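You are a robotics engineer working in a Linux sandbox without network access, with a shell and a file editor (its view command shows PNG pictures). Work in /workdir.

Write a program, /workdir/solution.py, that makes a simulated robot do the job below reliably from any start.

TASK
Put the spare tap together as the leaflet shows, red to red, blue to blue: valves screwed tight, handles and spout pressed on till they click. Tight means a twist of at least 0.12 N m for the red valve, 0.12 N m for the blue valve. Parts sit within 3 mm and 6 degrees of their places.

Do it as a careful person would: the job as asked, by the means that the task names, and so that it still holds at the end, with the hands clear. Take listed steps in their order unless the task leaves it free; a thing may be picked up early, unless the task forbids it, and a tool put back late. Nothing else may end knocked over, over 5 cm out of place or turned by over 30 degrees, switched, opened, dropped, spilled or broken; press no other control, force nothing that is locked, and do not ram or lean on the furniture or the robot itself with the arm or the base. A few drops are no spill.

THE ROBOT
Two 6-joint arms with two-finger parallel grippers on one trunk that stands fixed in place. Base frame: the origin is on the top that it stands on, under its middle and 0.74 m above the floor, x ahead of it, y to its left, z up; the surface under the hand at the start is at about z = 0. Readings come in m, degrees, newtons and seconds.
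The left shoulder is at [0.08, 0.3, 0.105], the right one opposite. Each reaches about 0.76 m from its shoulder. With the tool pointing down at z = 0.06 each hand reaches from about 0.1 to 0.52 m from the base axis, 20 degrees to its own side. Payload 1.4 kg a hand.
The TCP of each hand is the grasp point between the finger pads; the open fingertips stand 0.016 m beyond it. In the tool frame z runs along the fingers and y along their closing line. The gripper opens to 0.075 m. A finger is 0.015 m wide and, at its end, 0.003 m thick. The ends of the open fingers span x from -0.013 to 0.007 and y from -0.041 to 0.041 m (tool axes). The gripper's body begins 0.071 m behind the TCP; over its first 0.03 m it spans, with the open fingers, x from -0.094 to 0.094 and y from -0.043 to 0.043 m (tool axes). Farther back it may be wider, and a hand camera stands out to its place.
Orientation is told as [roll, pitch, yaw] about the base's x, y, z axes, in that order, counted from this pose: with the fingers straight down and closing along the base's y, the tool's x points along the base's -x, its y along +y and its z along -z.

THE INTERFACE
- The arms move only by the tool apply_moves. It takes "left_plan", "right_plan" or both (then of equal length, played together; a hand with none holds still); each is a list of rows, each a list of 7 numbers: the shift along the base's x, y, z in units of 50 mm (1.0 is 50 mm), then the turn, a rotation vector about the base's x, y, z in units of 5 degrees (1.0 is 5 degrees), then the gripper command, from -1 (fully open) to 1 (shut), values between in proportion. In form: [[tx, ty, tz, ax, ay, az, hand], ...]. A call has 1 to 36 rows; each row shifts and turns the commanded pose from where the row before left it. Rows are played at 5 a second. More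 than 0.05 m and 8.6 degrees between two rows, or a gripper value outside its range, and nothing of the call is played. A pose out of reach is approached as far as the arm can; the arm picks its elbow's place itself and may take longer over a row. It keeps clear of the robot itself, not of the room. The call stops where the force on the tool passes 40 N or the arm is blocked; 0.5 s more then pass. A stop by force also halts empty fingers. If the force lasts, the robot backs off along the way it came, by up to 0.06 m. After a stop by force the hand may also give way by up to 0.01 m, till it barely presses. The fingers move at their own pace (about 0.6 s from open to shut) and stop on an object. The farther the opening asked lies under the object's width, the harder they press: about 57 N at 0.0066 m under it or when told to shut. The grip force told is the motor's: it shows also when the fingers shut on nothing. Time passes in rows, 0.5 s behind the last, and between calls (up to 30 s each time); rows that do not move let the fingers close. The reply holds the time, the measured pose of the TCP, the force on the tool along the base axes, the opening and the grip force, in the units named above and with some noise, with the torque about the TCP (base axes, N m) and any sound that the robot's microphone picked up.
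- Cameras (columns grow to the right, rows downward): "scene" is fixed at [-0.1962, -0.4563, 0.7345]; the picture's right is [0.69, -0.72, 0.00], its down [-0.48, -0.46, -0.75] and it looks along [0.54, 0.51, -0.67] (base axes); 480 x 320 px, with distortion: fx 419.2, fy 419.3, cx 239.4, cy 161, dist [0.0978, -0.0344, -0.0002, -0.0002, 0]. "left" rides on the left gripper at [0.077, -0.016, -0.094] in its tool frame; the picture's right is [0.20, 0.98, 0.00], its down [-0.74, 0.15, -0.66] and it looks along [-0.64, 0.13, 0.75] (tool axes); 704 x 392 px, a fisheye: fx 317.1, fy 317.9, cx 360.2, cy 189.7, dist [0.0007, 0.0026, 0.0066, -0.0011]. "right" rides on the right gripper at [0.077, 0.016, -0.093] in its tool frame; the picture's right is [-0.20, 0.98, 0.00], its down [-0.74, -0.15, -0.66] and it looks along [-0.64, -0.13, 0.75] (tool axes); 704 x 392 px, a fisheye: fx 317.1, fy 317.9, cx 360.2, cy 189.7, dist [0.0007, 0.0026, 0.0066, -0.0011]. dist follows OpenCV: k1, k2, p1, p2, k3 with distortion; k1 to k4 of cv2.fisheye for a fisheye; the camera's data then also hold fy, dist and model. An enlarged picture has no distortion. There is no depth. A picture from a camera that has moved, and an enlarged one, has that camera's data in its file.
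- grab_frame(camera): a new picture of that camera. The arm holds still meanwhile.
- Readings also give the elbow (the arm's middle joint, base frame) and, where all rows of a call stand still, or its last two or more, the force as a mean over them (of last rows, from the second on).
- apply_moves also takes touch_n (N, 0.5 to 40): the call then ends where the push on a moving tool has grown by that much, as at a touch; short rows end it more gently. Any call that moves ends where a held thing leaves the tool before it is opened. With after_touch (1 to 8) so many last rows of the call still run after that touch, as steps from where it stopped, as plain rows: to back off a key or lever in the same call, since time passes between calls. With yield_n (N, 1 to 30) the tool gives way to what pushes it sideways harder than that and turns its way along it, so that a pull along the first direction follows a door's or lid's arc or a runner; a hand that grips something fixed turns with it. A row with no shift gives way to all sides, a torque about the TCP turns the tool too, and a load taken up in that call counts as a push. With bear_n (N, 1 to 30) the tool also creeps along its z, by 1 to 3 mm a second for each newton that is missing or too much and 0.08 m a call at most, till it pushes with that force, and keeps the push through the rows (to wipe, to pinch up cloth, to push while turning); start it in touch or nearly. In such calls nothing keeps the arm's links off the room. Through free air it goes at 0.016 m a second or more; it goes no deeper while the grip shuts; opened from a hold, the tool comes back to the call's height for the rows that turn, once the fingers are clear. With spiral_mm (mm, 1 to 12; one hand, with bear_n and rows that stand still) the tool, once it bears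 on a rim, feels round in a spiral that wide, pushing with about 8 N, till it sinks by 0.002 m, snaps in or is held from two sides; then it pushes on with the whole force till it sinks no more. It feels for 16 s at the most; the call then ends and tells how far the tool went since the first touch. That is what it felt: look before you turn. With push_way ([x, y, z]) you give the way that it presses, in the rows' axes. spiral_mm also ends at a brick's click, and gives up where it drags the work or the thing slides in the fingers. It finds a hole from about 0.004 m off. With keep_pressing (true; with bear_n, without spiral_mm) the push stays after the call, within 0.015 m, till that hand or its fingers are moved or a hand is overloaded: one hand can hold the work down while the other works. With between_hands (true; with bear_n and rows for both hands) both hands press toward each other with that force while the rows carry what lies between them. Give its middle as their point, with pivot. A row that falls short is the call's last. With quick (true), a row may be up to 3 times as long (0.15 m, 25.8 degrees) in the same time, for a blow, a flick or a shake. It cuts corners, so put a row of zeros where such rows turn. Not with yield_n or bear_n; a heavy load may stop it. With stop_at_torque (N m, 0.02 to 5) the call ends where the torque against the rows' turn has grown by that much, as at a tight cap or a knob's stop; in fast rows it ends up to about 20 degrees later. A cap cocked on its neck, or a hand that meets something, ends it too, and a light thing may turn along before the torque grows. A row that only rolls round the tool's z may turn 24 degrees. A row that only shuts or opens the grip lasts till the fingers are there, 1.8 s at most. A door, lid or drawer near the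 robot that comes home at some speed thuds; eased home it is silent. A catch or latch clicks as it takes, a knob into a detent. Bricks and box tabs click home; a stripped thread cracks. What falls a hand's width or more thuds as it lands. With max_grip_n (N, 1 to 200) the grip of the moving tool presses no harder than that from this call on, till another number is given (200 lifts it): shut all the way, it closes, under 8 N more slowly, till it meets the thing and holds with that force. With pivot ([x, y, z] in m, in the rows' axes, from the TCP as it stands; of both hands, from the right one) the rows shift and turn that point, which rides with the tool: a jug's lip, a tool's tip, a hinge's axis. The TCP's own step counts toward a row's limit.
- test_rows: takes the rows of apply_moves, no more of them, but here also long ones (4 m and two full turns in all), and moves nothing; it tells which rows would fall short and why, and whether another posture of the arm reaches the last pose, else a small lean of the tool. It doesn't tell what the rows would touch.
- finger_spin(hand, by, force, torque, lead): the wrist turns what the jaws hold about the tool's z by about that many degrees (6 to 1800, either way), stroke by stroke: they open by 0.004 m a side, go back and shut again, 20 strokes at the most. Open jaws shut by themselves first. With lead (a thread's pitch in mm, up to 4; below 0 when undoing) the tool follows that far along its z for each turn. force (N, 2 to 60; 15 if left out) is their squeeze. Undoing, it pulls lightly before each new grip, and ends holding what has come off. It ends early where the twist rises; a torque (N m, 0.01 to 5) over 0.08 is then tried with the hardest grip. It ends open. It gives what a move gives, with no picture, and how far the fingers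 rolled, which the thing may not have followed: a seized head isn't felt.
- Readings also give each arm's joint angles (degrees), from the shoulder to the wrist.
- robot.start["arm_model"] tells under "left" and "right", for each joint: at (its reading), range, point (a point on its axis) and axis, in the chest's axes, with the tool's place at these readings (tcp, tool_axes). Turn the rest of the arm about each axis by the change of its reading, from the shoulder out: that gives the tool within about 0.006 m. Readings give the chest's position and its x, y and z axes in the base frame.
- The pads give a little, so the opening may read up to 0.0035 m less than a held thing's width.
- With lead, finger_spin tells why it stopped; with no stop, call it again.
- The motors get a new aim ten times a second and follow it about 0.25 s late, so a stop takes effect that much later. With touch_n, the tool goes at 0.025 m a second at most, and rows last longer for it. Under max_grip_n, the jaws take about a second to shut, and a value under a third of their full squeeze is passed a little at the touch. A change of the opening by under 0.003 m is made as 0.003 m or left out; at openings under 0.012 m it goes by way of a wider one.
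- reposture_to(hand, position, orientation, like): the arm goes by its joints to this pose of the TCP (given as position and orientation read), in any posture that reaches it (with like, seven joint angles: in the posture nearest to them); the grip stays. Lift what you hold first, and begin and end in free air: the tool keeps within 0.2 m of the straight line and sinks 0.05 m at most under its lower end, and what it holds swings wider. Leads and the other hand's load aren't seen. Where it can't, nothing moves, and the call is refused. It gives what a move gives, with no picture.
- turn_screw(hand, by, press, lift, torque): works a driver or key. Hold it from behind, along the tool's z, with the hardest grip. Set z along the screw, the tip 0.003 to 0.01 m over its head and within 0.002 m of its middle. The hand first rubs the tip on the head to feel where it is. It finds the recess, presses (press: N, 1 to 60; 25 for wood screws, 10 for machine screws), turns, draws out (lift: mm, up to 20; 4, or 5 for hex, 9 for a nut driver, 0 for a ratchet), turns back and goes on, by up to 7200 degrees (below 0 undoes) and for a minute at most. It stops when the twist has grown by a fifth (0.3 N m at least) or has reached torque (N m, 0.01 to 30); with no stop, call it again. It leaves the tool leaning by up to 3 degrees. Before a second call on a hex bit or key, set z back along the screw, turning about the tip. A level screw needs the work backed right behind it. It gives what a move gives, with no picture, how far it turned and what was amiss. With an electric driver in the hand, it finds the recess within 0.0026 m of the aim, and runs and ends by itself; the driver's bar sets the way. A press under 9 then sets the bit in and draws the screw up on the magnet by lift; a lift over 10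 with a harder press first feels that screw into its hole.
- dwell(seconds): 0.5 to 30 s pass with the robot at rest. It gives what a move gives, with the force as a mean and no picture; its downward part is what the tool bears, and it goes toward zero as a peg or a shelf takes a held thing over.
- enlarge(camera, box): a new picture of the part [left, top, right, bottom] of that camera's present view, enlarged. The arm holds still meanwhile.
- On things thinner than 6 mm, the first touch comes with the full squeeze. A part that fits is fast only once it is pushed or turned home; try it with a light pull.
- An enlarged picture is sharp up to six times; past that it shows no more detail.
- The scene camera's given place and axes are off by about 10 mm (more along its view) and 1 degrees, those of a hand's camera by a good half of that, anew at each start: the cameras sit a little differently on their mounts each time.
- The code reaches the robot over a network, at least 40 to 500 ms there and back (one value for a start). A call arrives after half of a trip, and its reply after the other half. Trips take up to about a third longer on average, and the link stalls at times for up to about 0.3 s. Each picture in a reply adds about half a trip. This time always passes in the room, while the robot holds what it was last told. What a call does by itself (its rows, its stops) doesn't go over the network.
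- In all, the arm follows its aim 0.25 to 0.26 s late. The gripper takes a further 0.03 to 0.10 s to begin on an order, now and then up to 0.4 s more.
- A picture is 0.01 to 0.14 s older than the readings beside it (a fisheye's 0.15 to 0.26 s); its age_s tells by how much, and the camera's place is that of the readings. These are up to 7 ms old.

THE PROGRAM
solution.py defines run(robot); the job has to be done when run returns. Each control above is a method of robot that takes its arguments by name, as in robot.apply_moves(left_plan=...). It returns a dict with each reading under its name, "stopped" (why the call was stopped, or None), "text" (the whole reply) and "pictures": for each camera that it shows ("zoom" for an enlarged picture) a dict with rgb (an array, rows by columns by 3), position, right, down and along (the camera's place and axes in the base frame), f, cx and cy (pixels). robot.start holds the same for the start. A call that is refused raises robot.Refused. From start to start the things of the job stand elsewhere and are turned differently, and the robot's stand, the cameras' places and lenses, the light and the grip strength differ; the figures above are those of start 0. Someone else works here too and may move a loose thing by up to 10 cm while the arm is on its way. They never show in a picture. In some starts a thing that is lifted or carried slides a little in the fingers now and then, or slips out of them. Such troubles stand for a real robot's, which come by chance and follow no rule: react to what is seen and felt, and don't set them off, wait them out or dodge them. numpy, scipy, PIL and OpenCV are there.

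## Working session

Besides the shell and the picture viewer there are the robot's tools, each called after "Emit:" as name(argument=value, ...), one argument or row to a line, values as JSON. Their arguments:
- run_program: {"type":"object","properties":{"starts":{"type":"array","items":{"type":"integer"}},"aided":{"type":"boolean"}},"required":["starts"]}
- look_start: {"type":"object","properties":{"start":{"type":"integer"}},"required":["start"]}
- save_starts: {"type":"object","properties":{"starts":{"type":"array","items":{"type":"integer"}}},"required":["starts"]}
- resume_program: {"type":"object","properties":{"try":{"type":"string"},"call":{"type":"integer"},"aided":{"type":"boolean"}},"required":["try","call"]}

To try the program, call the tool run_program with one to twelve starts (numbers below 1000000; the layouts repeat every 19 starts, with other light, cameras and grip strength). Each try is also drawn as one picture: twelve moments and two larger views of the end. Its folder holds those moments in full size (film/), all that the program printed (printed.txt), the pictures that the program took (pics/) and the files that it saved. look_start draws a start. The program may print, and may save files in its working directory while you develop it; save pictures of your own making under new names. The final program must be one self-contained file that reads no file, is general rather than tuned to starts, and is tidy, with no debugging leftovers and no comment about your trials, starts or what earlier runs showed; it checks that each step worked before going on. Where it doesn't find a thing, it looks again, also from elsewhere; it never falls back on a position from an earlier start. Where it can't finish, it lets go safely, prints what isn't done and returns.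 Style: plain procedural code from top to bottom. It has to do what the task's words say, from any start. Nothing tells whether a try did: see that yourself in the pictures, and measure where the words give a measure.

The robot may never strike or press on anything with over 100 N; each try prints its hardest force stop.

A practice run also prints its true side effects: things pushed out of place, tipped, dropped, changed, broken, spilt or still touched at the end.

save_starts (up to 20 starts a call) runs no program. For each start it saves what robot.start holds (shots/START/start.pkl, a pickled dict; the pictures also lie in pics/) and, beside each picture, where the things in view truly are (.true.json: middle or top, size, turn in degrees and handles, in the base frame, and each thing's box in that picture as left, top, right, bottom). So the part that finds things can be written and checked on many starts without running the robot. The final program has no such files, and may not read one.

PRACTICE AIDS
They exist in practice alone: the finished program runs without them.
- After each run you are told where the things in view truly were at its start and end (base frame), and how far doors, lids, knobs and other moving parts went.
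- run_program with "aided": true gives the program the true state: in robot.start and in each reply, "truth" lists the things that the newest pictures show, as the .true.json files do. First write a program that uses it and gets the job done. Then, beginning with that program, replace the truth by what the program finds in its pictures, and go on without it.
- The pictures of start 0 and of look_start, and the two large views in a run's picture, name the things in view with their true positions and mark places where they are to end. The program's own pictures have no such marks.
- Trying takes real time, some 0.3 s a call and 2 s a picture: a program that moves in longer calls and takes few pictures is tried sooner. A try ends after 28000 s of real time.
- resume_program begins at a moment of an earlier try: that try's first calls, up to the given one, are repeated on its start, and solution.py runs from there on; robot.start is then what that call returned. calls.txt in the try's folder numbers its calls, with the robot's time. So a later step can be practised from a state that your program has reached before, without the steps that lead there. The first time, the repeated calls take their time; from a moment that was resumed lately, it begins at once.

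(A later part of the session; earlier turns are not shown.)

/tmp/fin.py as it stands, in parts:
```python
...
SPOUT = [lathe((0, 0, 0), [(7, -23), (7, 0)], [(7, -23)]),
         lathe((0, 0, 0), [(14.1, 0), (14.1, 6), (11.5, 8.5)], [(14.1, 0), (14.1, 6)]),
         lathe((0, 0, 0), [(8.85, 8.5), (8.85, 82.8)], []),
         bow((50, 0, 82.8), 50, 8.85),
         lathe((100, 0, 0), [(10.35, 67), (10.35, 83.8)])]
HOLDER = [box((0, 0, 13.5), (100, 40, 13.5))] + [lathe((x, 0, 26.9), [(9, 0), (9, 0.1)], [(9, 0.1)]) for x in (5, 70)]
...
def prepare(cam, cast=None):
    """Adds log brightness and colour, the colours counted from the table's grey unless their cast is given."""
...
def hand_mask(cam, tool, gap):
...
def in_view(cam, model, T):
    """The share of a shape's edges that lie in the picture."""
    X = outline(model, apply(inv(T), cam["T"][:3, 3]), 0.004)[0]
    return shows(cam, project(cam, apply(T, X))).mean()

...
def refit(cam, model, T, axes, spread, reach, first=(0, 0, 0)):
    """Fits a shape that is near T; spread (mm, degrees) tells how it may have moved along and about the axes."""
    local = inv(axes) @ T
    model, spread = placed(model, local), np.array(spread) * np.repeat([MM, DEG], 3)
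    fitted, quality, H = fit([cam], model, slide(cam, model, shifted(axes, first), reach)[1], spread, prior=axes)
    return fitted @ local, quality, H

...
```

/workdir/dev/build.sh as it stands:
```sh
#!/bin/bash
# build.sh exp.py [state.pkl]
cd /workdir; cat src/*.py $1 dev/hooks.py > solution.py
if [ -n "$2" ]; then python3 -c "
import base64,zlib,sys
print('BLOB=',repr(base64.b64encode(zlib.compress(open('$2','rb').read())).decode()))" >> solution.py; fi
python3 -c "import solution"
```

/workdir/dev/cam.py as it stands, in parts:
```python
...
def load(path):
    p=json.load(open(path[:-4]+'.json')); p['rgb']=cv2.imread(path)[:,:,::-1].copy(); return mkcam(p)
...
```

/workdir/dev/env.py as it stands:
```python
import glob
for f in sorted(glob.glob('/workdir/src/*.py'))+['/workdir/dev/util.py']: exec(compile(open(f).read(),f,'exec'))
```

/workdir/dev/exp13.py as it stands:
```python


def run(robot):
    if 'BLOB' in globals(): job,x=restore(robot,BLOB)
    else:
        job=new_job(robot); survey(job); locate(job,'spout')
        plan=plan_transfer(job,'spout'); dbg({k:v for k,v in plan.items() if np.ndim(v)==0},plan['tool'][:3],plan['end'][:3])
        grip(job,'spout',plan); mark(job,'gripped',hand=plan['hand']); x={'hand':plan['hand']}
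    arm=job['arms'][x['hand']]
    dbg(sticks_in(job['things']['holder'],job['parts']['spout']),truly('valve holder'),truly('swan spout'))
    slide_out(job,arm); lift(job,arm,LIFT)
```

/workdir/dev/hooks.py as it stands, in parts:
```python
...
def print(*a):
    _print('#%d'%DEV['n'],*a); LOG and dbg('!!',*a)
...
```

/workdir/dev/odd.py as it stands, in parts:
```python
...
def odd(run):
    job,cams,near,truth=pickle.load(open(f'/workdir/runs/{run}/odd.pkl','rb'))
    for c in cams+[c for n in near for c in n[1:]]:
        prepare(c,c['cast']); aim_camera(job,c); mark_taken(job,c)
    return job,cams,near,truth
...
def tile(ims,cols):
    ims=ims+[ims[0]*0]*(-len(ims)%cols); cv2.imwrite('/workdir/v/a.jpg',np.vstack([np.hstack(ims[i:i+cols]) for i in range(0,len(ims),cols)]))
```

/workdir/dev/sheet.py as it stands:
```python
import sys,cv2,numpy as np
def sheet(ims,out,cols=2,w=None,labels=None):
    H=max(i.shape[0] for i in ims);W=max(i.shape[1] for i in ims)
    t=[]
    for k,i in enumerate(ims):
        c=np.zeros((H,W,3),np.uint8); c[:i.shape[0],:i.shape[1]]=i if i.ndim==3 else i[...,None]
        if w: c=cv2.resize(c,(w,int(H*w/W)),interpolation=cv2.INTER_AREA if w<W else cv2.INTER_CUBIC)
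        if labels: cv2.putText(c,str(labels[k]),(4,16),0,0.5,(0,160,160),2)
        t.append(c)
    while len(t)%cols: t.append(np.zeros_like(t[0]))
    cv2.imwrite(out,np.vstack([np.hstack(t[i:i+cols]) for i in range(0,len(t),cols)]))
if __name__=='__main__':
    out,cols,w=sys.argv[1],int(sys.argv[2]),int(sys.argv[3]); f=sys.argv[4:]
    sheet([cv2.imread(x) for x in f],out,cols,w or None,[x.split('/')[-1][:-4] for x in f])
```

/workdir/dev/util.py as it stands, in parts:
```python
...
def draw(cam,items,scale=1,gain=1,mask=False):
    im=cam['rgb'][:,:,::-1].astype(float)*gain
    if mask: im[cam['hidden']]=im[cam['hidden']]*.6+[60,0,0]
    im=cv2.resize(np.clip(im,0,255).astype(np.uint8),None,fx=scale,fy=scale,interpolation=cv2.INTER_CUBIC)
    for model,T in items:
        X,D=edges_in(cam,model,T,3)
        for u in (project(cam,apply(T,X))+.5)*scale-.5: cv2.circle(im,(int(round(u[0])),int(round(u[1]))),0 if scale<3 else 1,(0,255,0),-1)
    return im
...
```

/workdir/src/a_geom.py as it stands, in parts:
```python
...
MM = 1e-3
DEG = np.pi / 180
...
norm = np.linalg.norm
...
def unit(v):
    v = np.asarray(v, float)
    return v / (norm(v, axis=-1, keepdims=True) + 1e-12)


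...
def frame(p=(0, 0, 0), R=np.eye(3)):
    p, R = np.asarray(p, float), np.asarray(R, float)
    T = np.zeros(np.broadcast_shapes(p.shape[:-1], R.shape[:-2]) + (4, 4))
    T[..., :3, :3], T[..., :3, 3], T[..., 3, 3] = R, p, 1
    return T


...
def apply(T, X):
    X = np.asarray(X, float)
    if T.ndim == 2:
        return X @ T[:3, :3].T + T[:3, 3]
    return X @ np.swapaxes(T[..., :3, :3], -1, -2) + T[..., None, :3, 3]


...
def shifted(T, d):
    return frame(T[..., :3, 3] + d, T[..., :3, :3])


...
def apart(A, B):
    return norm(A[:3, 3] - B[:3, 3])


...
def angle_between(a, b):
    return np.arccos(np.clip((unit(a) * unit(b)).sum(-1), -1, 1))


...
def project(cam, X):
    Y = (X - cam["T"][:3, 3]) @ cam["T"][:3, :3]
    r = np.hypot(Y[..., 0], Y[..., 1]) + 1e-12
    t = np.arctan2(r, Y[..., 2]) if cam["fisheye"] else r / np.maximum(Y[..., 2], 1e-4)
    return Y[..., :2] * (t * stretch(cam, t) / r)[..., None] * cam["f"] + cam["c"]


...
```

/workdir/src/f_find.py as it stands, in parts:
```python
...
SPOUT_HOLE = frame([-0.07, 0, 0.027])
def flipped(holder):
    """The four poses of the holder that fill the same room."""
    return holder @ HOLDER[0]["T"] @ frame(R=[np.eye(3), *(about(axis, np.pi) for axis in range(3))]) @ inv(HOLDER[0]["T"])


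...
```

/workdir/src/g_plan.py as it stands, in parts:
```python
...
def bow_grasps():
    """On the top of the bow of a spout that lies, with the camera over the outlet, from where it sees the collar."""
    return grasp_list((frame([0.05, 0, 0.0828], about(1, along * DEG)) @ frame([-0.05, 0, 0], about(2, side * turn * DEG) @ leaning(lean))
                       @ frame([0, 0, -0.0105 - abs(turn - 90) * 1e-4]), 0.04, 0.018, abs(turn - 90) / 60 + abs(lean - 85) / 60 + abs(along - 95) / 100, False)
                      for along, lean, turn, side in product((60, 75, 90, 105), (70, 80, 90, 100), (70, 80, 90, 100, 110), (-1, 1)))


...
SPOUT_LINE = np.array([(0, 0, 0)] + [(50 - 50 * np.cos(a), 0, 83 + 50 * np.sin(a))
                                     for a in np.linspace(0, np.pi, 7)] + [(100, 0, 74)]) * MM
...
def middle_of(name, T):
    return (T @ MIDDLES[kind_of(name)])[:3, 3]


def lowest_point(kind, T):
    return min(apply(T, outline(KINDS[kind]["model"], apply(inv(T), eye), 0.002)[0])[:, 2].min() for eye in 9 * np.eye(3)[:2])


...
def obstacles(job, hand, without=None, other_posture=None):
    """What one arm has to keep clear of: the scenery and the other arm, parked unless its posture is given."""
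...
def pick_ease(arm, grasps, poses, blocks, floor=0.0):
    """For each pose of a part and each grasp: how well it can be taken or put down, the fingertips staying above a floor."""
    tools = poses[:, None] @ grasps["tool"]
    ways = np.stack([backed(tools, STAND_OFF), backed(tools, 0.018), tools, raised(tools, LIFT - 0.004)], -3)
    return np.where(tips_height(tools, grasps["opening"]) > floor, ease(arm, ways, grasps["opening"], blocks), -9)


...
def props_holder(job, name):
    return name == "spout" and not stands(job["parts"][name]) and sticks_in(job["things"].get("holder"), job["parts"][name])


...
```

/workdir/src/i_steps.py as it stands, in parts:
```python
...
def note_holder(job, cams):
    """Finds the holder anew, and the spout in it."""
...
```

```bash
cd /workdir && dev/build.sh dev/exp13.py; cat dev/seg.sh
```

```text
#!/bin/bash
# seg.sh run from to : compact log between two patterns
awk -v a="$2" -v b="$3" '$0~a{p=1} p&&$0~b&&!($0~a){exit} p' runs/$1/log.txt | grep -v "fit tap\|^miss\|^   at \|^stroke\|^twist\|push \|holder rise" | sed -e "s/'opening': //; s/'width': //; s/'cost': //; s/'seats': //; s/'hand': //; s/'score': //" -E -e 's/([0-9]\.[0-9]{2})[0-9]+/\1/g; s/ +/ /g; s/ moved//; s/ fit//' | cut -c1-${4:-170}
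```

Emit:
run_program(
  starts=[22],
  aided=true,
)

```text
start 22: the program crashed; ended at 67 s after 21 calls; force stops 0; side effects: none; picture: runs/036_start22/film.png
truly, at the start (base frame, m): valve shroud middle [0.192, 0.127, 0.014], turned 67.0 degrees; valve shroud middle [0.111, -0.036, 0.014], turned 20.0 degrees; red valve middle [0.187, -0.737, 0.011], turned -68.0 degrees; red cross handle middle [0.1, 0.119, 0.014], turned -46.0 degrees; blue valve middle [0.421, -0.242, 0.013], turned -97.0 degrees; blue cross handle middle [0.355, 0.08, 0.014], turned -10.0 degrees; swan spout middle [0.291, -0.357, 0.025], turned -34.0 degrees; filter spout middle [0.387, 0.348, 0.085], turned -30.0 degrees; hose connector middle [0.32, 0.38, 0.036], turned -90.0 degrees; spout holder middle [0.36, 0.38, 0.013], turned -90.0 degrees; valve holder middle [0.236, -0.415, 0.1], turned 10.0 degrees; flow knob middle [0.23, 0.38, 0.011], turned -90.0 degrees; tap leaflet middle [0.574, -0.103, 0.133], turned -90.0 degrees; filter housing middle [0.425, 0.485, 0.051], turned -90.0 degrees; filter housing middle [0.33, 0.485, 0.051], turned -90.0 degrees; filter housing middle [0.235, 0.485, 0.051], turned -90.0 degrees
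truly, at the end (base frame, m): valve shroud middle [0.192, 0.127, 0.014], turned 67.0 degrees; valve shroud middle [0.111, -0.036, 0.014], turned 20.0 degrees; red cross handle middle [0.1, 0.119, 0.014], turned -46.0 degrees; blue valve middle [0.421, -0.242, 0.013], turned -97.0 degrees; blue cross handle middle [0.355, 0.08, 0.014], turned -10.0 degrees; swan spout middle [0.291, -0.357, 0.025], turned -34.0 degrees; valve holder middle [0.236, -0.415, 0.1], turned 10.0 degrees; filter spout middle [0.387, 0.348, 0.085], turned -30.0 degrees; filter housing middle [0.235, 0.485, 0.051], turned -90.0 degrees; filter housing middle [0.33, 0.485, 0.051], turned -90.0 degrees; hose connector middle [0.32, 0.38, 0.036], turned -90.0 degrees; flow knob middle [0.23, 0.38, 0.011], turned -90.0 degrees; spout holder middle [0.36, 0.38, 0.013], turned -90.0 degrees; filter housing middle [0.425, 0.485, 0.051], turned -90.0 degrees; tap leaflet middle [0.574, -0.103, 0.133], turned -90.0 degrees
Traceback (most recent call last):
  File "solution.py", line 2511, in run
    try: _run(robot)
         ~~~~^^^^^^^
  File "solution.py", line 2462, in run
    plan=plan_transfer(job,'spout'); dbg({k:v for k,v in plan.items() if np.ndim(v)==0},plan['tool'][:3],plan['end'][:3])
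  File "solution.py", line 1434, in plan_transfer
    raise Trouble(f"no hand can get at the {name}")
<run_path>.Trouble: no hand can get at the spout
```

```bash
cd /workdir && cat runs/036_start22/log.txt | cut -c1-200; ls runs/036_start22
```

```text
   d001 fit tap q=0.73 n=160 moved [-1.1 -5.8 -0.6  0.1  2.5 -0.8]
   d002 fit spout q=0.48 n=150 moved [16.9 -0.8 -4.3 -1.2 -1.4  1.6]
   d003 fit spout q=0.48 n=150 moved [16.9 -0.8 -4.3 -1.2 -1.4  1.6]
   d004 fit spout q=0.50 n=150 moved [17.9 -1.8 -7.6 -1.8 -1.8  2.3]
   d005 fit spout q=0.60 n=299 moved [-0.2 -1.8 -6.4  0.2 -1.2 -1.6]
   d006 fit valve q=0.63 n=136 moved [ 4.   4.   1.   3.5 -1.1 28.4]
calls.txt
d001_020_tap.jpg
d002_020_spout.jpg
d003_020_spout.jpg
d004_020_spout.jpg
d005_021_spout.jpg
d006_021_valve.jpg
dev.pkl
film
film.png
log.txt
pics
printed.txt
solution.py
```

```bash
cd /workdir && python3 dev/sheet.py v/a.jpg 2 700 runs/036_start22/d004* runs/036_start22/d005*; cat > /tmp/c.py <<'E'
exec(open('dev/env.py').read())
job,_=pickle.load(open(sys.argv[1],'rb'))
S=job['parts']['spout']; H=job['things']['holder']
print(S,H,(apply(S,SPOUT_LINE)*1e3).round(),middle_of('spout',S)*1e3,(H@HOLDER[0]['T'])[:3,3]*1e3,sep='\n'); print(props_holder(job,'spout'),lowest_point('spout',S))
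for T in flipped(H)@SPOUT_HOLE: print(apart(T,S),angle_between(T[:3,2],S[:3,2])/DEG)
arm=job['arms']['right']; G=bow_grasps(); B=obstacles(job,'right','spout')
print(pick_ease(arm,G,S[None],B,lowest_point('spout',S))[0].max())
E
python3 /tmp/c.py runs/036_start22/dev.pkl
```

```text
[[-0.2   0.23  0.95  0.25]
 [ 0.97 -0.07  0.22 -0.41]
 [ 0.11  0.97 -0.21  0.02]
 [ 0.    0.    0.    1.  ]]
[[ 0.28  0.21  0.94  0.23]
 [ 0.05 -0.98  0.21 -0.41]
 [ 0.96 -0.01 -0.28  0.1 ]
 [ 0.    0.    0.    1.  ]]
[[ 253. -415.   18.]
 [ 332. -397.    0.]
 [ 354. -385.   -4.]
 [ 368. -363.   -6.]
 [ 370. -337.   -4.]
 [ 358. -314.   -0.]
 [ 337. -300.    6.]
 [ 312. -299.   12.]
 [ 304. -301.   14.]]
[ 311.56 -360.62    7.67]
[ 239.68 -412.06  100.36]
False -0.014747670310649882
0.022972570721694268 4.096977510690649
0.049030896094640036 175.90302248930934
0.15362359007828189 175.90302248930934
0.14739035810479548 4.096977510690649
2.0
```

View /workdir/v/a.jpg

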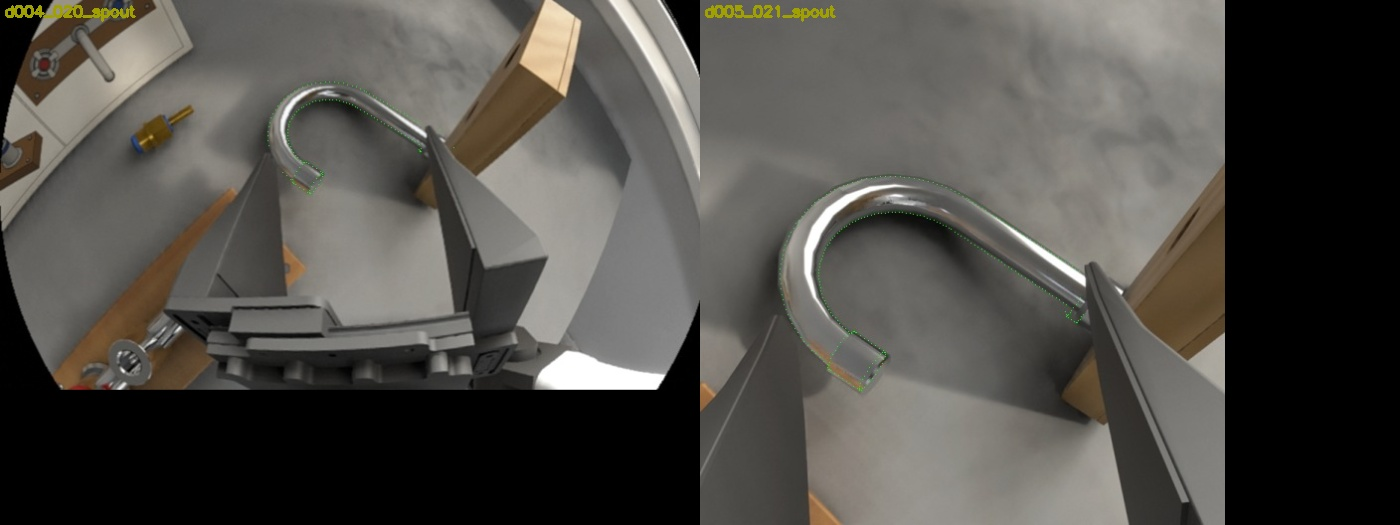

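```bash
cd /workdir && cat dev/util.py | head -60; cat dev/odd.py; cat src/e_calib.py
```

```text
import pickle,glob,sys,time,json
sys.path.insert(0,'/workdir/dev')
from sheet import sheet
np.set_printoptions(precision=2,suppress=True,linewidth=200,legacy="1.25")
def show(*a): pass
dbg=print
SC=np.array([1e3]*3+[1/DEG]*3)
def draw(cam,items,scale=1,gain=1,mask=False):
    im=cam['rgb'][:,:,::-1].astype(float)*gain
    if mask: im[cam['hidden']]=im[cam['hidden']]*.6+[60,0,0]
    im=cv2.resize(np.clip(im,0,255).astype(np.uint8),None,fx=scale,fy=scale,interpolation=cv2.INTER_CUBIC)
    for model,T in items:
        X,D=edges_in(cam,model,T,3)
        for u in (project(cam,apply(T,X))+.5)*scale-.5: cv2.circle(im,(int(round(u[0])),int(round(u[1]))),0 if scale<3 else 1,(0,255,0),-1)
    return im
def read_tool(r,h): return frame(r[h+'_position'],Rotation.from_euler('xyz',r[h+'_orientation'],degrees=True).as_matrix()@DOWN)
def views(path):
    out=[]; hist={h:[] for h in HANDS}
    for n,k,r in pickle.load(open(path+'/log.pkl','rb')):
        if 'left_position' in r:
            R=r
            for h in HANDS: hist[h].append(inverse(h,read_tool(r,h)))
        if n in('grab_frame','enlarge') and k['camera']!='scene':
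            h=k['camera']; c=prepare(camera_of(list(r['pictures'].values())[0])); c.update(hand=h,tool=read_tool(R,h),gap=R[h+'_finger_gap'],hist=list(hist[h]),truth=r.get('truth')); out.append(c)
    return out
def refine(data,fn,G,spread,sigmas=(3,2,1.5,1,1,1),px=3):
    G=dict(G); G0=dict(G); keys=list(spread); groups=[]
    for d in data:
        if not any(d['g'] is g for g in groups): groups.append(d['g'])
    N=len(keys)+6*len(groups)
    for sigma in sigmas:
      for it in range(2):
        H=np.zeros((N,N)); b=np.zeros(N); q=[]
        for d in data:
            c=d['c']; T=d['g']['T']; o=len(keys)+6*[g is d['g'] for g in groups].index(True)
            eye=apply(inv(T),c['T'][:3,3]); step=px*d.get('k',1)*norm(eye)/c['f'][0]; m=fn(G)
            X,D=outline(m,eye,step); ok=shows(c,project(c,apply(T,X)))&in_sight(m,X,eye)
            uv,n=with_normals(c,T,X[ok],D[ok]); e,w=nearest_edges(c,uv,n,sigma*d.get('k',1)); q.append(w.mean())
            J=np.zeros((len(uv),N))
            for i,k in enumerate(keys):
                X2,_=outline(fn({**G,k:G[k]+1e-4}),eye,step)
                if len(X2)==len(X): J[:,i]=((project(c,apply(T,X2[ok]))-uv)*n).sum(1)/1e-4
            J[:,o:o+6]=(((project(c,apply(T@NUDGES,X[ok]))-uv)*n).sum(-1)/1e-5).T
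            w=w*d.get('w',1)/(sigma*d.get('k',1))**2; H+=J.T@(J*w[:,None]); b+=J.T@(w*e)
        P=1/np.r_[[spread[k] for k in keys],np.concatenate([g['spread'] for g in groups])]**2
        x0=np.r_[[G[k]-G0[k] for k in keys],np.concatenate([untwist(inv(g['T0'])@g['T']) for g in groups])]
        x=np.linalg.solve(H+np.diag(P),b-P*x0)
        for i,k in enumerate(keys): G[k]+=x[i]
        for j,g in enumerate(groups): g['T']=g['T']@twist(x[len(keys)+6*j:][:6])
    sd=np.sqrt(np.diag(np.linalg.inv(H+np.diag(P))))
    print('quality',np.round(np.mean(q),2),'dict('+', '.join(f'{k}={G[k]:.2f}' for k in G)+')'); print('unsure',{k:round(float(sd[i]),2) for i,k in enumerate(keys) if sd[i]>.25})
    return G
SURVEYS={int(d.split('start')[1]):d for d in sorted(glob.glob('/workdir/runs/008_*')+glob.glob('/workdir/runs/009_*')+glob.glob('/workdir/runs/010_*'))}
def truths(path):
    out=[]
    for n,k,r in pickle.load(open(path+'/log.pkl','rb')):
        for t in r.get('truth') or []:
            if not any(o['name']==t['name'] and norm(np.subtract(o['centre'],t['centre']))<.01 for o in out): out.append(t)
    return out
def offline(path,n=8):
exec(open('dev/env.py').read())
def odd(run):
    job,cams,near,truth=pickle.load(open(f'/workdir/runs/{run}/odd.pkl','rb'))
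    for c in cams+[c for n in near for c in n[1:]]:
        prepare(c,c['cast']); aim_camera(job,c); mark_taken(job,c)
    return job,cams,near,truth
RUNS=sorted(d.split('/')[-2] for d in glob.glob('/workdir/runs/*/odd.pkl'))
def bright(im): return np.clip(im[:,:,::-1]*(110/max(np.median(im),40))**.6,0,255).astype(np.uint8)
def tile(ims,cols):
    ims=ims+[ims[0]*0]*(-len(ims)%cols); cv2.imwrite('/workdir/v/a.jpg',np.vstack([np.hstack(ims[i:i+cols]) for i in range(0,len(ims),cols)]))
# ---------------------------------------------------------------- where the hands truly are

# An arm's errors: joint zeros (6), sag per N m (4), play in the joints (1), seat of the hand (6).
USUAL_ERRORS = np.r_[[0] * 6, 0.11, 0.22, 0.3, 0.0, 0.1, [0] * 6] * DEG
ERROR_SPREAD = np.r_[np.array([1, 1, 1.5, 2, 1.5, 1.5, 0.04, 0.12, 0.3, 0.5, 0.12]) * DEG, [1.2 * MM] * 3, [0.4 * DEG] * 3]
SIGHTING_NOISE = np.diag(np.r_[[0.8 * MM] * 3, [0.15 * DEG] * 3] ** 2)


def weight_torques(hand, q):
    """Roughly what the arm's own weight puts on its shoulder, elbow, wrist pitch and wrist sway."""
    shoulder, elbow, wrist, T = chain(hand, q)
    sway = T[..., :3, 3] - T[..., :3, :3] @ WRIST_TO_TCP
    grip = T[..., :3, 3] + T[..., :3, :3] @ [-0.03, 0, -0.11]
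    masses = [((shoulder + elbow) / 2, 1.2), ((elbow + wrist) / 2, 1.0), ((wrist + sway) / 2, 0.45), (grip, 1.0)]
    plane = about(2, q[..., 0]) @ about(1, q[..., 1:4].sum(-1) - np.pi)
    joints = [(shoulder, plane[..., 1]), (elbow, plane[..., 1]), (wrist, plane[..., 1]), (sway, plane[..., 0])]
    return np.stack([sum((np.cross(at - point, -9.8 * mass * UP) * axis).sum(-1) for at, mass in masses[k:])
                     for k, (point, axis) in enumerate(joints)], -1)


def deflection(hand, errors, q, slack):
    sag = np.zeros(q.shape)
    sag[..., 1:5] = errors[6:10] * weight_torques(hand, q)
    return errors[:6] + sag - errors[10] * slack


def true_tool(hand, errors, q, slack):
    return forward(hand, q + deflection(hand, errors, q, slack)) @ twist(errors[11:])


def motor_posture(arm, T):
    """What the motors have to read for the hand to be truly at T, play left aside."""
    q = inverse(arm["hand"], T @ inv(twist(arm["errors"][11:])))
    guess = q - deflection(arm["hand"], arm["errors"], q, 0)
    return q - deflection(arm["hand"], arm["errors"], guess, 0)


def camera_mount(hand, cams):
    """The camera's true seat on the hand, from the open fingers in pictures whose poses are in the tool frame."""
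    model = finger_edges(hand, OPEN)
    X, D = edges_in(cams[0], model, np.eye(4), 7)
    n = with_normals(cams[0], np.eye(4), X, D)[1]
    steps = np.arange(-24, 24.1, 1.2) * MM
    shifts = np.stack(np.meshgrid(steps, steps, steps), -1).reshape(-1, 3)
    shifts = shifts[norm(shifts, axis=1) < 0.03]
    uv = project(cams[0], X + shifts[:, None])
    score = np.mean([edge_scores(cam, uv, n, 1.5).mean(1) for cam in cams], 0) - 100 * (shifts ** 2).sum(1)
    T = frame(shifts[score.argmax()])
    T = fit(cams, model, T, [0.01] * 3 + [0.4 * DEG] * 3, (3, 2, 1.5, 1.1), prior=np.eye(4))[0]
    return inv(T) @ cams[0]["T"]


def note_sighting(job, cam, T, H):
    arm = job["arms"][cam["hand"]]
    weight = np.linalg.cholesky(inv(inv(0.3 * H + np.eye(6)) + SIGHTING_NOISE)).T
    arm["sightings"].append((cam["q"], cam["slack"], inv(T) @ cam["tool"], weight))


def calibrate(job):
    """Finds the tap's place and both arms' errors that explain all sightings of the tap."""
    arms, n = list(job["arms"].values()), len(USUAL_ERRORS)
    seen = [[np.array(column) for column in zip(*arm["sightings"])] for arm in arms]

    def misfits(x):
        out = [x[3:]]
        for arm, sightings, scaled in zip(arms, seen, x[3:].reshape(2, n)):
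            if sightings:
                q, slack, tool_from_tap, weight = sightings
                tool = true_tool(arm["hand"], USUAL_ERRORS + scaled * ERROR_SPREAD, q, slack)
                misfit = weight @ untwist(tool_from_tap @ inv(tool) @ flat(*x[:3]))[..., None]
                out.append((misfit / (1 + (misfit ** 2).sum(1, keepdims=True) / 20) ** 0.4).ravel())
        return np.concatenate(out)

    x = np.r_[job["tap"][:2, 3], yaw_of(job["tap"]), np.ravel([(a["errors"] - USUAL_ERRORS) / ERROR_SPREAD for a in arms])]
    x = least_squares(misfits, x, x_scale=np.r_[0.01, 0.01, 0.02, np.ones(2 * n)], max_nfev=25, ftol=1e-4).x
    change, job["tap"] = flat(*x[:3]) @ inv(job["tap"]), flat(*x[:3])
    for poses in (job["parts"], job["things"]):
        poses.update({name: change @ T for name, T in poses.items()})
    for arm, scaled in zip(arms, x[3:].reshape(2, n)):
        arm["errors"] = USUAL_ERRORS + scaled * ERROR_SPREAD


def aim_camera(job, cam):
    """Sets a picture's pose by the best present knowledge of its arm."""
    arm = job["arms"][cam["hand"]]
    cam["tool"] = true_tool(cam["hand"], arm["errors"], cam["q"], cam["slack"])
    cam["T"] = cam["tool"] @ arm["mount"]
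    cam["hidden"] = cam["blind"] | hand_mask(cam, cam["tool"], cam["gap"])
    return cam


def stands_level(T, within=0.04):
    return abs(T[2, 3]) < within and angle_between(T[:3, 2], UP) < within * 4


def in_view(cam, model, T):
    """The share of a shape's edges that lie in the picture."""
    X = outline(model, apply(inv(T), cam["T"][:3, 3]), 0.004)[0]
    return shows(cam, project(cam, apply(T, X))).mean()


def red_to_the_left(cam, T):
    """The tap's pose, turned so that the post with the red band is on its y axis."""
    band = 0.0202 * about(2, np.arange(0, 360, 10) * DEG)[..., 0] + [0, 0, 0.065]
    redness = [sample(tint(cam, "red") - tint(cam, "blue"), project(cam, apply(T, band + [0, y, 0]))).sum() for y in (0.078, -0.078)]
    return T if redness[0] >= redness[1] else T @ flat(0, 0, np.pi)


def find_tap(job, cams):
    """Finds the tap in the pictures and calibrates the arms by it."""
    tried = []
    for cam in cams:
        for T in boards(cam, TAP_BOARD[:2], TAP_BOARD[2], 3):
            if in_view(cam, TAP, T) > 0.6:
                T, quality, _ = fit_anyhow(cam, TAP, T)
                if stands_level(T):
                    tried.append((quality, red_to_the_left(cam, T)))
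    if not tried or max(quality for quality, _ in tried) < 0.5:
        raise Trouble("the tap isn't in sight")
    quality, T = max(tried, key=lambda found: found[0])
    job["tap"] = flat(*T[:2, 3], yaw_of(T))
    for reach, share in ((50, 0.9), (24, 0.8)):
        for arm in job["arms"].values():
            arm["sightings"] = []
        for cam in cams:
            if in_view(cam, TAP, job["tap"]) > 0.4:
                T, found, H = fit_anyhow(cam, TAP, job["tap"], reach)
                if found > share * min(quality, 0.65):
                    note_sighting(job, cam, T, H)
        calibrate(job)
        for cam in cams:
            aim_camera(job, cam)
```

```bash
cd /workdir && cat src/c_vision.py; grep -n "MIDDLES =" -A3 src/*.py; grep -n "^SPOUT =\|^HOLDER =" -A6 src/*.py
```

```text
# ---------------------------------------------------------------- fitting shapes to pictures

def prepare(cam, cast=None):
    """Adds log brightness and colour, the colours counted from the table's grey unless their cast is given."""
    L = np.log(cv2.GaussianBlur(cam["rgb"].astype(np.float32), (0, 0), 0.7) + 12)
    red, yellow = L[..., 0] - L[..., 1], L[..., 1] - L[..., 2]
    v, u = np.mgrid[:L.shape[0], :L.shape[1]]
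    cam["blind"] = np.hypot(u - cam["c"][0], v - cam["c"][1]) > (1.09 * cam["f"][0] if cam["fisheye"] else 1e4)
    cam["hidden"] = cam["blind"]
    if cast is None:
        X = on_level(cam, np.dstack([u, v])[::6, ::6], 0)
        table = (np.abs(X[..., 0] - 0.22) < 0.26) & (np.abs(X[..., 1]) < 0.65) & (v[::6, ::6] < 0.6 * len(v))
        grey = (np.abs(red) < 0.3) & (np.abs(yellow) < 0.25) & ~cam["blind"]
        pick = grey[::6, ::6] & (table | (table.sum() < 300))
        cast = [np.median(channel[::6, ::6][pick]) if pick.any() else 0 for channel in (red, yellow)]
    cam.update(cast=cast, red=red - cast[0], yellow=yellow - cast[1], light=L.mean(2))
    cam["features"] = np.dstack([cam["light"], 1.4 * cam["red"], 1.6 * cam["yellow"]])
    return cam


def sample(image, uv):
    uv = np.asarray(uv, np.float32)
    pts = uv.reshape(-1, 2)
    pts = np.pad(pts, ((0, -len(pts) % 512 + 512), (0, 0))).reshape(-1, 512, 2)
    out = cv2.remap(np.asarray(image, np.float32), pts, None, cv2.INTER_LINEAR, borderMode=cv2.BORDER_REPLICATE)
    return out.reshape(-1, *image.shape[2:])[:uv.size // 2].reshape(uv.shape[:-1] + image.shape[2:])


def shows(cam, uv):
    h, w = cam["hidden"].shape
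    u, v = np.clip(uv[..., 0], 0, w - 1).round().astype(int), np.clip(uv[..., 1], 0, h - 1).round().astype(int)
    return (u > 2) & (u < w - 3) & (v > 2) & (v < h - 3) & ~cam["hidden"][v, u]


def hull_mask(cam, X, grow=0):
    """The pixels that the convex hull of some points covers."""
    mask = np.zeros(cam["hidden"].shape, np.uint8)
    X = X[unit(X - cam["T"][:3, 3]) @ cam["T"][:3, 2] > 0.1]
    if len(X) > 2:
        hull = cv2.convexHull(np.clip(project(cam, X), -9000, 9000).round().astype(np.int32))
        cv2.fillConvexPoly(mask, hull, 1)
        if grow:
            cv2.polylines(mask, [hull], True, 1, 2 * int(grow) + 1)
    return mask > 0


def model_mask(cam, model, T, grow=2):
    mask = np.zeros(cam["hidden"].shape, bool)
    eye = apply(inv(T), cam["T"][:3, 3])
    for solid in model:
        X = apply(T, outline([solid], eye, 0.004)[0]) if solid["kind"] != "lathe" or len(solid["rings"]) else None
        if solid["kind"] == "lathe":
            X = apply(T, outline([{**solid, "rings": solid["profile"]}], eye, 0.003)[0])
        if solid["kind"] == "bow":
            X = X.reshape(2, -1, 3)
            for k in range(0, X.shape[1] - 1, 4):
                mask |= hull_mask(cam, X[:, k:k + 6].reshape(-1, 3), grow)
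        else:
            mask |= hull_mask(cam, X, grow)
    return mask


def hand_mask(cam, tool, gap):
    tip = [(6.5, 0, 16.5), (6.5, 2.5, 16.5), (-6, 0, 17.3), (-6, 2.5, 17), (7.6, 6.5, -13), (7.6, 0, -13), (-32, 0.5, -13)]
    root = [(7.6, 6.5, -13), (7.6, 0, -13), (-32, 0.5, -13), (8, 21.5, -49), (7, 25.5, -56), (7, 25.5, -69),
            (7, 1, -69), (-75, 2, -60), (-75, 25, -69)]
    mask = np.zeros(cam["hidden"].shape, bool)
    for s in (-1, 1):
        for points in (tip, root):
            mask |= hull_mask(cam, apply(tool, (np.array(points) * MM + [0, gap / 2, 0]) * [1, s, 1]), 3)
    for y in np.arange(-66, 66, 12):
        corners = [(x, y + d, z) for x in (8, -30) for d in (0, 12) for z in (-59, -85)]
        mask |= hull_mask(cam, apply(tool, np.array(corners) * MM), 3)
    return mask


def edges_in(cam, model, T, pixels=4):
    eye = apply(inv(T), cam["T"][:3, 3])
    X, D = outline(model, eye, pixels * norm(eye) / cam["f"][0])
    ok = shows(cam, project(cam, apply(T, X)))
    ok[ok] = in_sight(model, X[ok], eye)
    ok[ok] = in_sight(cam.get("screen", ()), apply(T, X[ok]), cam["T"][:3, 3], SIGHT_STEPS[2:])
    return X[ok], D[ok]


def with_normals(cam, T, X, D):
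    uv = project(cam, apply(T, X))
    t = unit(project(cam, apply(T, X + D * 1e-4)) - uv)
    return uv, np.stack([-t[..., 1], t[..., 0]], -1)


def nearest_edges(cam, uv, n, sigma):
    """For each point, the offset along its normal to the likeliest edge, and a weight from 0 to 1."""
    reach = np.ceil(2.5 * sigma) + 2
    s = np.arange(-reach, reach + 0.01, 0.5)
    line = uv[:, None] + n[:, None] * s[:, None]
    profile = sum(sample(cam["features"], line + k * n[:, None, ::-1] * [1, -1]) for k in (-1.2, 0, 1.2)) / 3
    G = norm(profile[:, 2:] - profile[:, :-2], axis=-1) * shows(cam, line[:, 1:-1])
    a, b, c = G[:, :-2], G[:, 1:-1], G[:, 2:]
    w = (b >= a) * (b > c) * (a > 0) * (c > 0) * b ** 2 / (b ** 2 + 0.06 ** 2) * np.exp(-0.5 * (s[2:-2] / sigma) ** 2)
    best = np.arange(len(w)), w.argmax(1)
    fine = 0.25 * (a - c) / np.minimum(a - 2 * b + c, -1e-9)
    return s[2:-2][best[1]] + np.clip(fine[best], -0.5, 0.5), w[best]


def fit(cams, model, T, spread, sigmas=(5, 3.5, 2.5, 1.5, 1.1), prior=None):
    """Moves a shape till its edges lie on those in the pictures.

    spread is how far it may shift along and turn about its own axes from the prior pose.
    Gives the pose, the share of its edges that were found, and the information matrix of the pose."""
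    prior, stiff = T if prior is None else prior, 1 / np.array(spread, float) ** 2
    for sigma in sigmas:
        seen = [(cam, *edges_in(cam, model, T)) for cam in cams]
        for _ in range(3):
            H, g, weights = np.zeros((6, 6)), np.zeros(6), [np.zeros(3)]
            for cam, X, D in seen:
                if len(X) < 3:
                    continue
                uv, n = with_normals(cam, T, X, D)
                d, w = nearest_edges(cam, uv, n, sigma)
                J = ((project(cam, apply(T @ NUDGES, X)) - uv) * n).sum(-1) / 1e-5
                H += J * w @ J.T / sigma ** 2
                g += J * w @ d / sigma ** 2
                weights.append(w)
            T = T @ twist(np.linalg.solve(H + np.diag(stiff), g - stiff * untwist(inv(prior) @ T)))
    return T, np.concatenate(weights).mean(), H


NUDGES = np.array([twist(x) for x in np.eye(6) * 1e-5])


def edge_field(cam, blur):
    """Edge directions as doubled angles, their lengths near 1 on a clear edge."""
    if ("field", blur) not in cam:
        F = cv2.GaussianBlur(cam["features"], (0, 0), blur)
        gx, gy = cv2.Sobel(F, -1, 1, 0) / 8, cv2.Sobel(F, -1, 0, 1) / 8
        xx, xy, yy = (gx * gx).sum(2), (gx * gy).sum(2), (gy * gy).sum(2)
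        cam["field", blur] = np.dstack([xx - yy, 2 * xy]) / (xx + yy + (0.05 / (0.5 + blur)) ** 2)[..., None]
    return cam["field", blur]


def edge_scores(cam, uv, n, blur):
    field = sample(edge_field(cam, blur), uv)
    return (field[..., 0] * (n[..., 0] ** 2 - n[..., 1] ** 2) + field[..., 1] * 2 * n[..., 0] * n[..., 1]) * shows(cam, uv)


def slide(cam, model, T, reach):
    """How well a shape's edges agree at best, and its pose then, turned about the camera by up to reach pixels."""
    X, D = edges_in(cam, model, T, 4)
    if len(X) < 8:
        return 0.0, T
    uv, n = with_normals(cam, T, X, D)
    steps = np.arange(-reach, reach + 1, 2.0)
    shifts = np.stack(np.meshgrid(steps, steps), -1).reshape(-1, 2)
    score = edge_scores(cam, uv + shifts[:, None], n, 1.5).mean(1) - 0.05 * (shifts ** 2).sum(1) / reach ** 2
    R = swing(*rays(cam, uv.mean(0) + np.array([[0, 0], shifts[score.argmax()]])))
    return score.max() * len(X) / (len(X) + 6), frame(cam["T"][:3, 3] - R @ cam["T"][:3, 3], R) @ T


# ---------------------------------------------------------------- finding things

GRID = np.array([-0.06, -0.86]), np.array([0.70, 0.90])


def from_above(cam, image, z, cell):
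    """An image spread over the level z, zero where the camera doesn't see it, and the cells' places."""
    x, y = np.meshgrid(*(np.arange(a, b, cell) for a, b in zip(*GRID)), indexing="ij")
    X = np.dstack([x, y, 0 * x + z])
    uv = project(cam, X)
    return sample(image, uv) * (shows(cam, uv) & (unit(X - cam["T"][:3, 3])[..., 2] < -0.4)), X


def is_wood(cam):
    return (cam["yellow"] > 0.2) & (cam["yellow"] < 0.65) & (cam["red"] > 0.1) & (cam["red"] < 0.6)


def boards(cam, half, z, count):
    """The likeliest poses of a wooden board of that size whose top is at z."""
    cell = 0.005
    wood, X = from_above(cam, is_wood(cam) * 2.0 - 1, z, cell)
    offsets = np.stack(np.meshgrid(*[np.arange(-33, 34) * cell] * 2, indexing="ij"), -1)
    yaws, scores = np.arange(-90, 90, 5) * DEG, []
    for yaw in yaws:
        out = (np.abs(offsets @ about(2, yaw)[:2, :2]) - half).max(-1)
        kernel = ((out < 0) - 0.6 * ((out > 0.004) & (out < 0.02))) / (out < 0).sum()
        scores.append(cv2.filter2D(wood + 0.4 * np.abs(wood), -1, kernel, borderType=cv2.BORDER_CONSTANT))
    scores, found = np.array(scores), []
    for _ in range(count):
        k, i, j = np.unravel_index(scores.argmax(), scores.shape)
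        if scores[k, i, j] > 0.3:
            found.append(flat(*X[i, j, :2], yaws[k]))
        scores[:, norm(X - X[i, j], axis=-1) < 0.05] = 0
    return found


ANY_POSE = [0.03] * 3 + [6 * DEG] * 3


def fit_anyhow(cam, model, T, reach=24):
    T, _, _ = fit([cam], model, slide(cam, model, T, reach)[1], [0.02] * 3 + [4 * DEG] * 3, (7, 5, 3.5))
    return fit([cam], model, T, ANY_POSE, (3.5, 2.5, 1.5, 1.1))


src/f_find.py:107:MIDDLES = {"valve": frame([0, 0, 0.031]), "handle": frame([0, 0, 0.014]), "shroud": frame([0, 0, 0.014]),
src/f_find.py-108-           "spout": frame([0.04, 0, 0.07])}
src/f_find.py-109-COLOURS = ("red", "blue")
src/f_find.py-110-
src/b_parts.py:19:SPOUT = [lathe((0, 0, 0), [(7, -23), (7, 0)], [(7, -23)]),
src/b_parts.py-20-         lathe((0, 0, 0), [(14.1, 0), (14.1, 6), (11.5, 8.5)], [(14.1, 0), (14.1, 6)]),
src/b_parts.py-21-         lathe((0, 0, 0), [(8.85, 8.5), (8.85, 82.8)], []),
src/b_parts.py-22-         bow((50, 0, 82.8), 50, 8.85),
src/b_parts.py-23-         lathe((100, 0, 0), [(10.35, 67), (10.35, 83.8)])]
src/b_parts.py:24:HOLDER = [box((0, 0, 13.5), (100, 40, 13.5))] + [lathe((x, 0, 26.9), [(9, 0), (9, 0.1)], [(9, 0.1)]) for x in (5, 70)]
src/b_parts.py-25-FILTER_BLOCK = [box((0, 0, 12.5), (75, 35, 12.5))]
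src/b_parts.py-26-LEAFLET = [wire([(0, -209, 4), (0, 209, 4), (150, 209, 263), (150, -209, 263), (0, -209, 4)])]
src/b_parts.py-27-
src/b_parts.py-28-
```

```bash
cd /workdir && cat > /tmp/c.py <<'E'
exec(open('dev/odd.py').read())
job,cams,_,truth=odd('035_start22')
print([t for t in truth if t['name'] in('swan spout','valve holder')] if truth else None)
note_holder(job,cams); S=job['parts']['spout']; H=job['things']['holder']
print(S,(apply(S,SPOUT_LINE)*1e3).round(), apply(S,[.048,0,.063])*1e3, (H@SPOUT_HOLE)[:3,3]*1e3)
ims=[]
for c in cams:
    if in_view(c,SPOUT,S)>.4:
        u=project(c,apply(S,[.03,0,.04])); im=draw(c,[(SPOUT,S),(HOLDER[:1],H)],3); x,y=(u*3).astype(int); im=cv2.copyMakeBorder(im,300,300,300,300,0)[y+50:y+550,x+50:x+550]; ims.append(im)
tile(ims,3)
E
python3 /tmp/c.py; grep -h -A22 '"swan spout"' shots/3/pics/*scene*.true.json | tr -d ' \n' | cut -c1-600
```

```text
None
[[-0.17  0.28  0.95  0.23]
 [ 0.97 -0.12  0.21 -0.41]
 [ 0.17  0.95 -0.25  0.03]
 [ 0.    0.    0.    1.  ]] [[ 234. -410.   34.]
 [ 313. -393.   13.]
 [ 335. -381.    8.]
 [ 349. -359.    6.]
 [ 351. -334.    9.]
 [ 341. -311.   15.]
 [ 321. -297.   23.]
 [ 296. -296.   30.]
 [ 287. -297.   32.]] [ 285.62 -350.17   26.27] [ 231.93 -411.47   29.37]
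{"time_s":0.0,"things":[{"name":"valveshroud","centre":[0.192,0.127,0.014],"size":[0.039,0.039,0.027],"yaw":67.0,"tilt":0,"foot_top_z":[0.0,0.027],"box":[129,223,148,244]},{"name":"valveshroud","centre":[0.111,-0.036,0.014],"size":[0.039,0.039,0.027],"yaw":20.0,"tilt":0,"foot_top_z":[0.0,0.027],"box":[210,209,227,228]},{"name":"redvalve","centre":[0.187,-0.737,0.011],"size":[0.027,0.027,0.062],"yaw":-68.0,"tilt":100,"foot_top_z":[-0.007,0.03],"box":[368,94,389,103]},{"name":"redcrosshandle","centre":[0.1,0.119,0.014],"size":[0.057,0.057,0.027],"yaw":-46.0,"tilt":0,"foot_top_z":[0.0,0.027],"box
```

View /workdir/v/a.jpg

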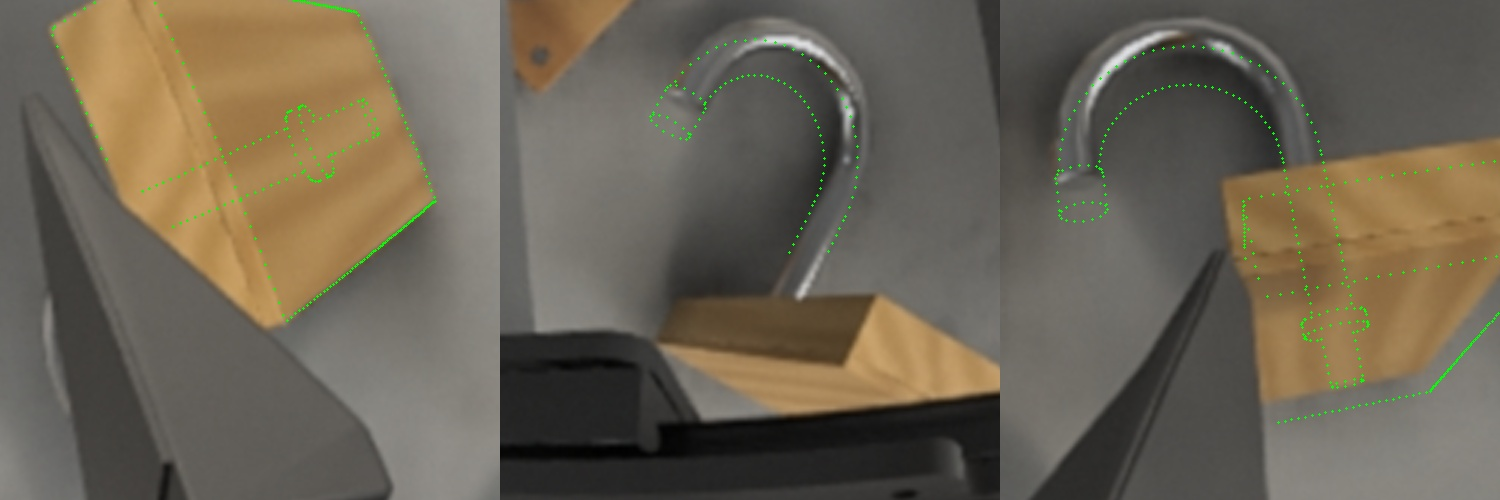

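```bash
cd /workdir && cat dev/t24.py | head -20; cat > /tmp/c.py <<'E'
exec(open('dev/odd.py').read())
job,D=pickle.load(open('runs/036_start22/dev.pkl','rb'))
def cam_of(d):
    c=prepare(dict(d['cam']),d['cam']['cast']); c['hidden']=c['blind']|hand_mask(c,c['tool'],c['gap']); return c
c,z=cam_of(D[3]),cam_of(D[4]); S=job['parts']['spout']; print(c['T'],D[3]['T0'])
eye=c['T'][:3,3]; m=apply(S,[.048,0,.063]); print('dist',norm(m-eye),'to truth',norm([.291,-.357,.025]-eye),angle_between(m-eye,[.291,-.357,.025]-eye)/DEG)
ims=[]
for back in (0,5,10,15,20,25):
    T=shifted(S,unit(eye-m)*back*MM)
    ax=frame(m+unit(eye-m)*back*MM, z['T'][:3,:3]); 
    F,q,H=refit(z,SPOUT,T,ax,(4,4,.01,4,4,8),8)
    print(back,round(q,2),apply(F,[.048,0,.063])*1e3,F[2,:3],round(lowest_point('spout',F)*1e3)); ims.append(draw(z,[(SPOUT,F)]))
tile(ims,3)
E
python3 /tmp/c.py
```

```text
exec(open('/workdir/dev/env.py').read())
rng=np.random.default_rng(0)
def screened(job,cam,name): return cam
kinds=sys.argv[1].split(',')
for run in sys.argv[2:]:
    job,F=fits_of(run)
    for p,f in zip(F,F[1:]):
        if f['name'] in kinds and not f['cam']['fisheye']:
            kind=f['name']; name=kind
            held=p['cam']['gap']<.04 and apart(p['cam']['tool'],f['T'])<.05
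            has_its_colour=lambda *a:True
            look_closer=lambda *a:f['cam']
            out=[];t=time.time()
            for k in range(4):
                d=rng.normal(size=6)*np.array([2,1,2,.7,2,3] if held else [3,3,3,.7,.7,3])/SC
                T=p['axes']@twist(d)@inv(p['axes'])@p['T0']
                qs=[]; show=lambda cam,m,T,q,*a:qs.append(q)
                R=measure(job,p['cam'],name,T,p['axes']@twist(d),(4,1.5,4,2,8,12) if held else LEEWAY[kind],24)
                if R is not None: out.append(np.r_[qs[0],qs[-1],untwist(inv(f['T'])@R)*SC])
            if not out: print(run,f["k"],"NONE",qs); continue
[[-0.65 -0.76 -0.08  0.29]
 [-0.7   0.63 -0.33 -0.24]
 [ 0.3  -0.16 -0.94  0.28]
 [ 0.    0.    0.    1.  ]] [[-0.18  0.28  0.94  0.23]
 [ 0.97 -0.1   0.21 -0.41]
 [ 0.15  0.95 -0.26  0.03]
 [ 0.    0.    0.    1.  ]]
dist 0.29332186206772365 to truth 0.2805123720784357 2.9488029186140863
0 0.59 [ 303.31 -354.33   10.06] [ 0.11  0.97 -0.21] -15
5 0.54 [ 302.3  -352.73   14.84] [ 0.14  0.97 -0.22] -11
10 0.5 [ 301.1  -351.09   19.62] [ 0.16  0.97 -0.21] -6
15 0.54 [ 299.84 -349.58   24.45] [ 0.16  0.96 -0.21] -1
20 0.52 [ 298.61 -347.94   29.24] [ 0.18  0.96 -0.21] 3
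25 0.4 [ 300.23 -345.41   33.48] [ 0.22  0.96 -0.19] 7
```

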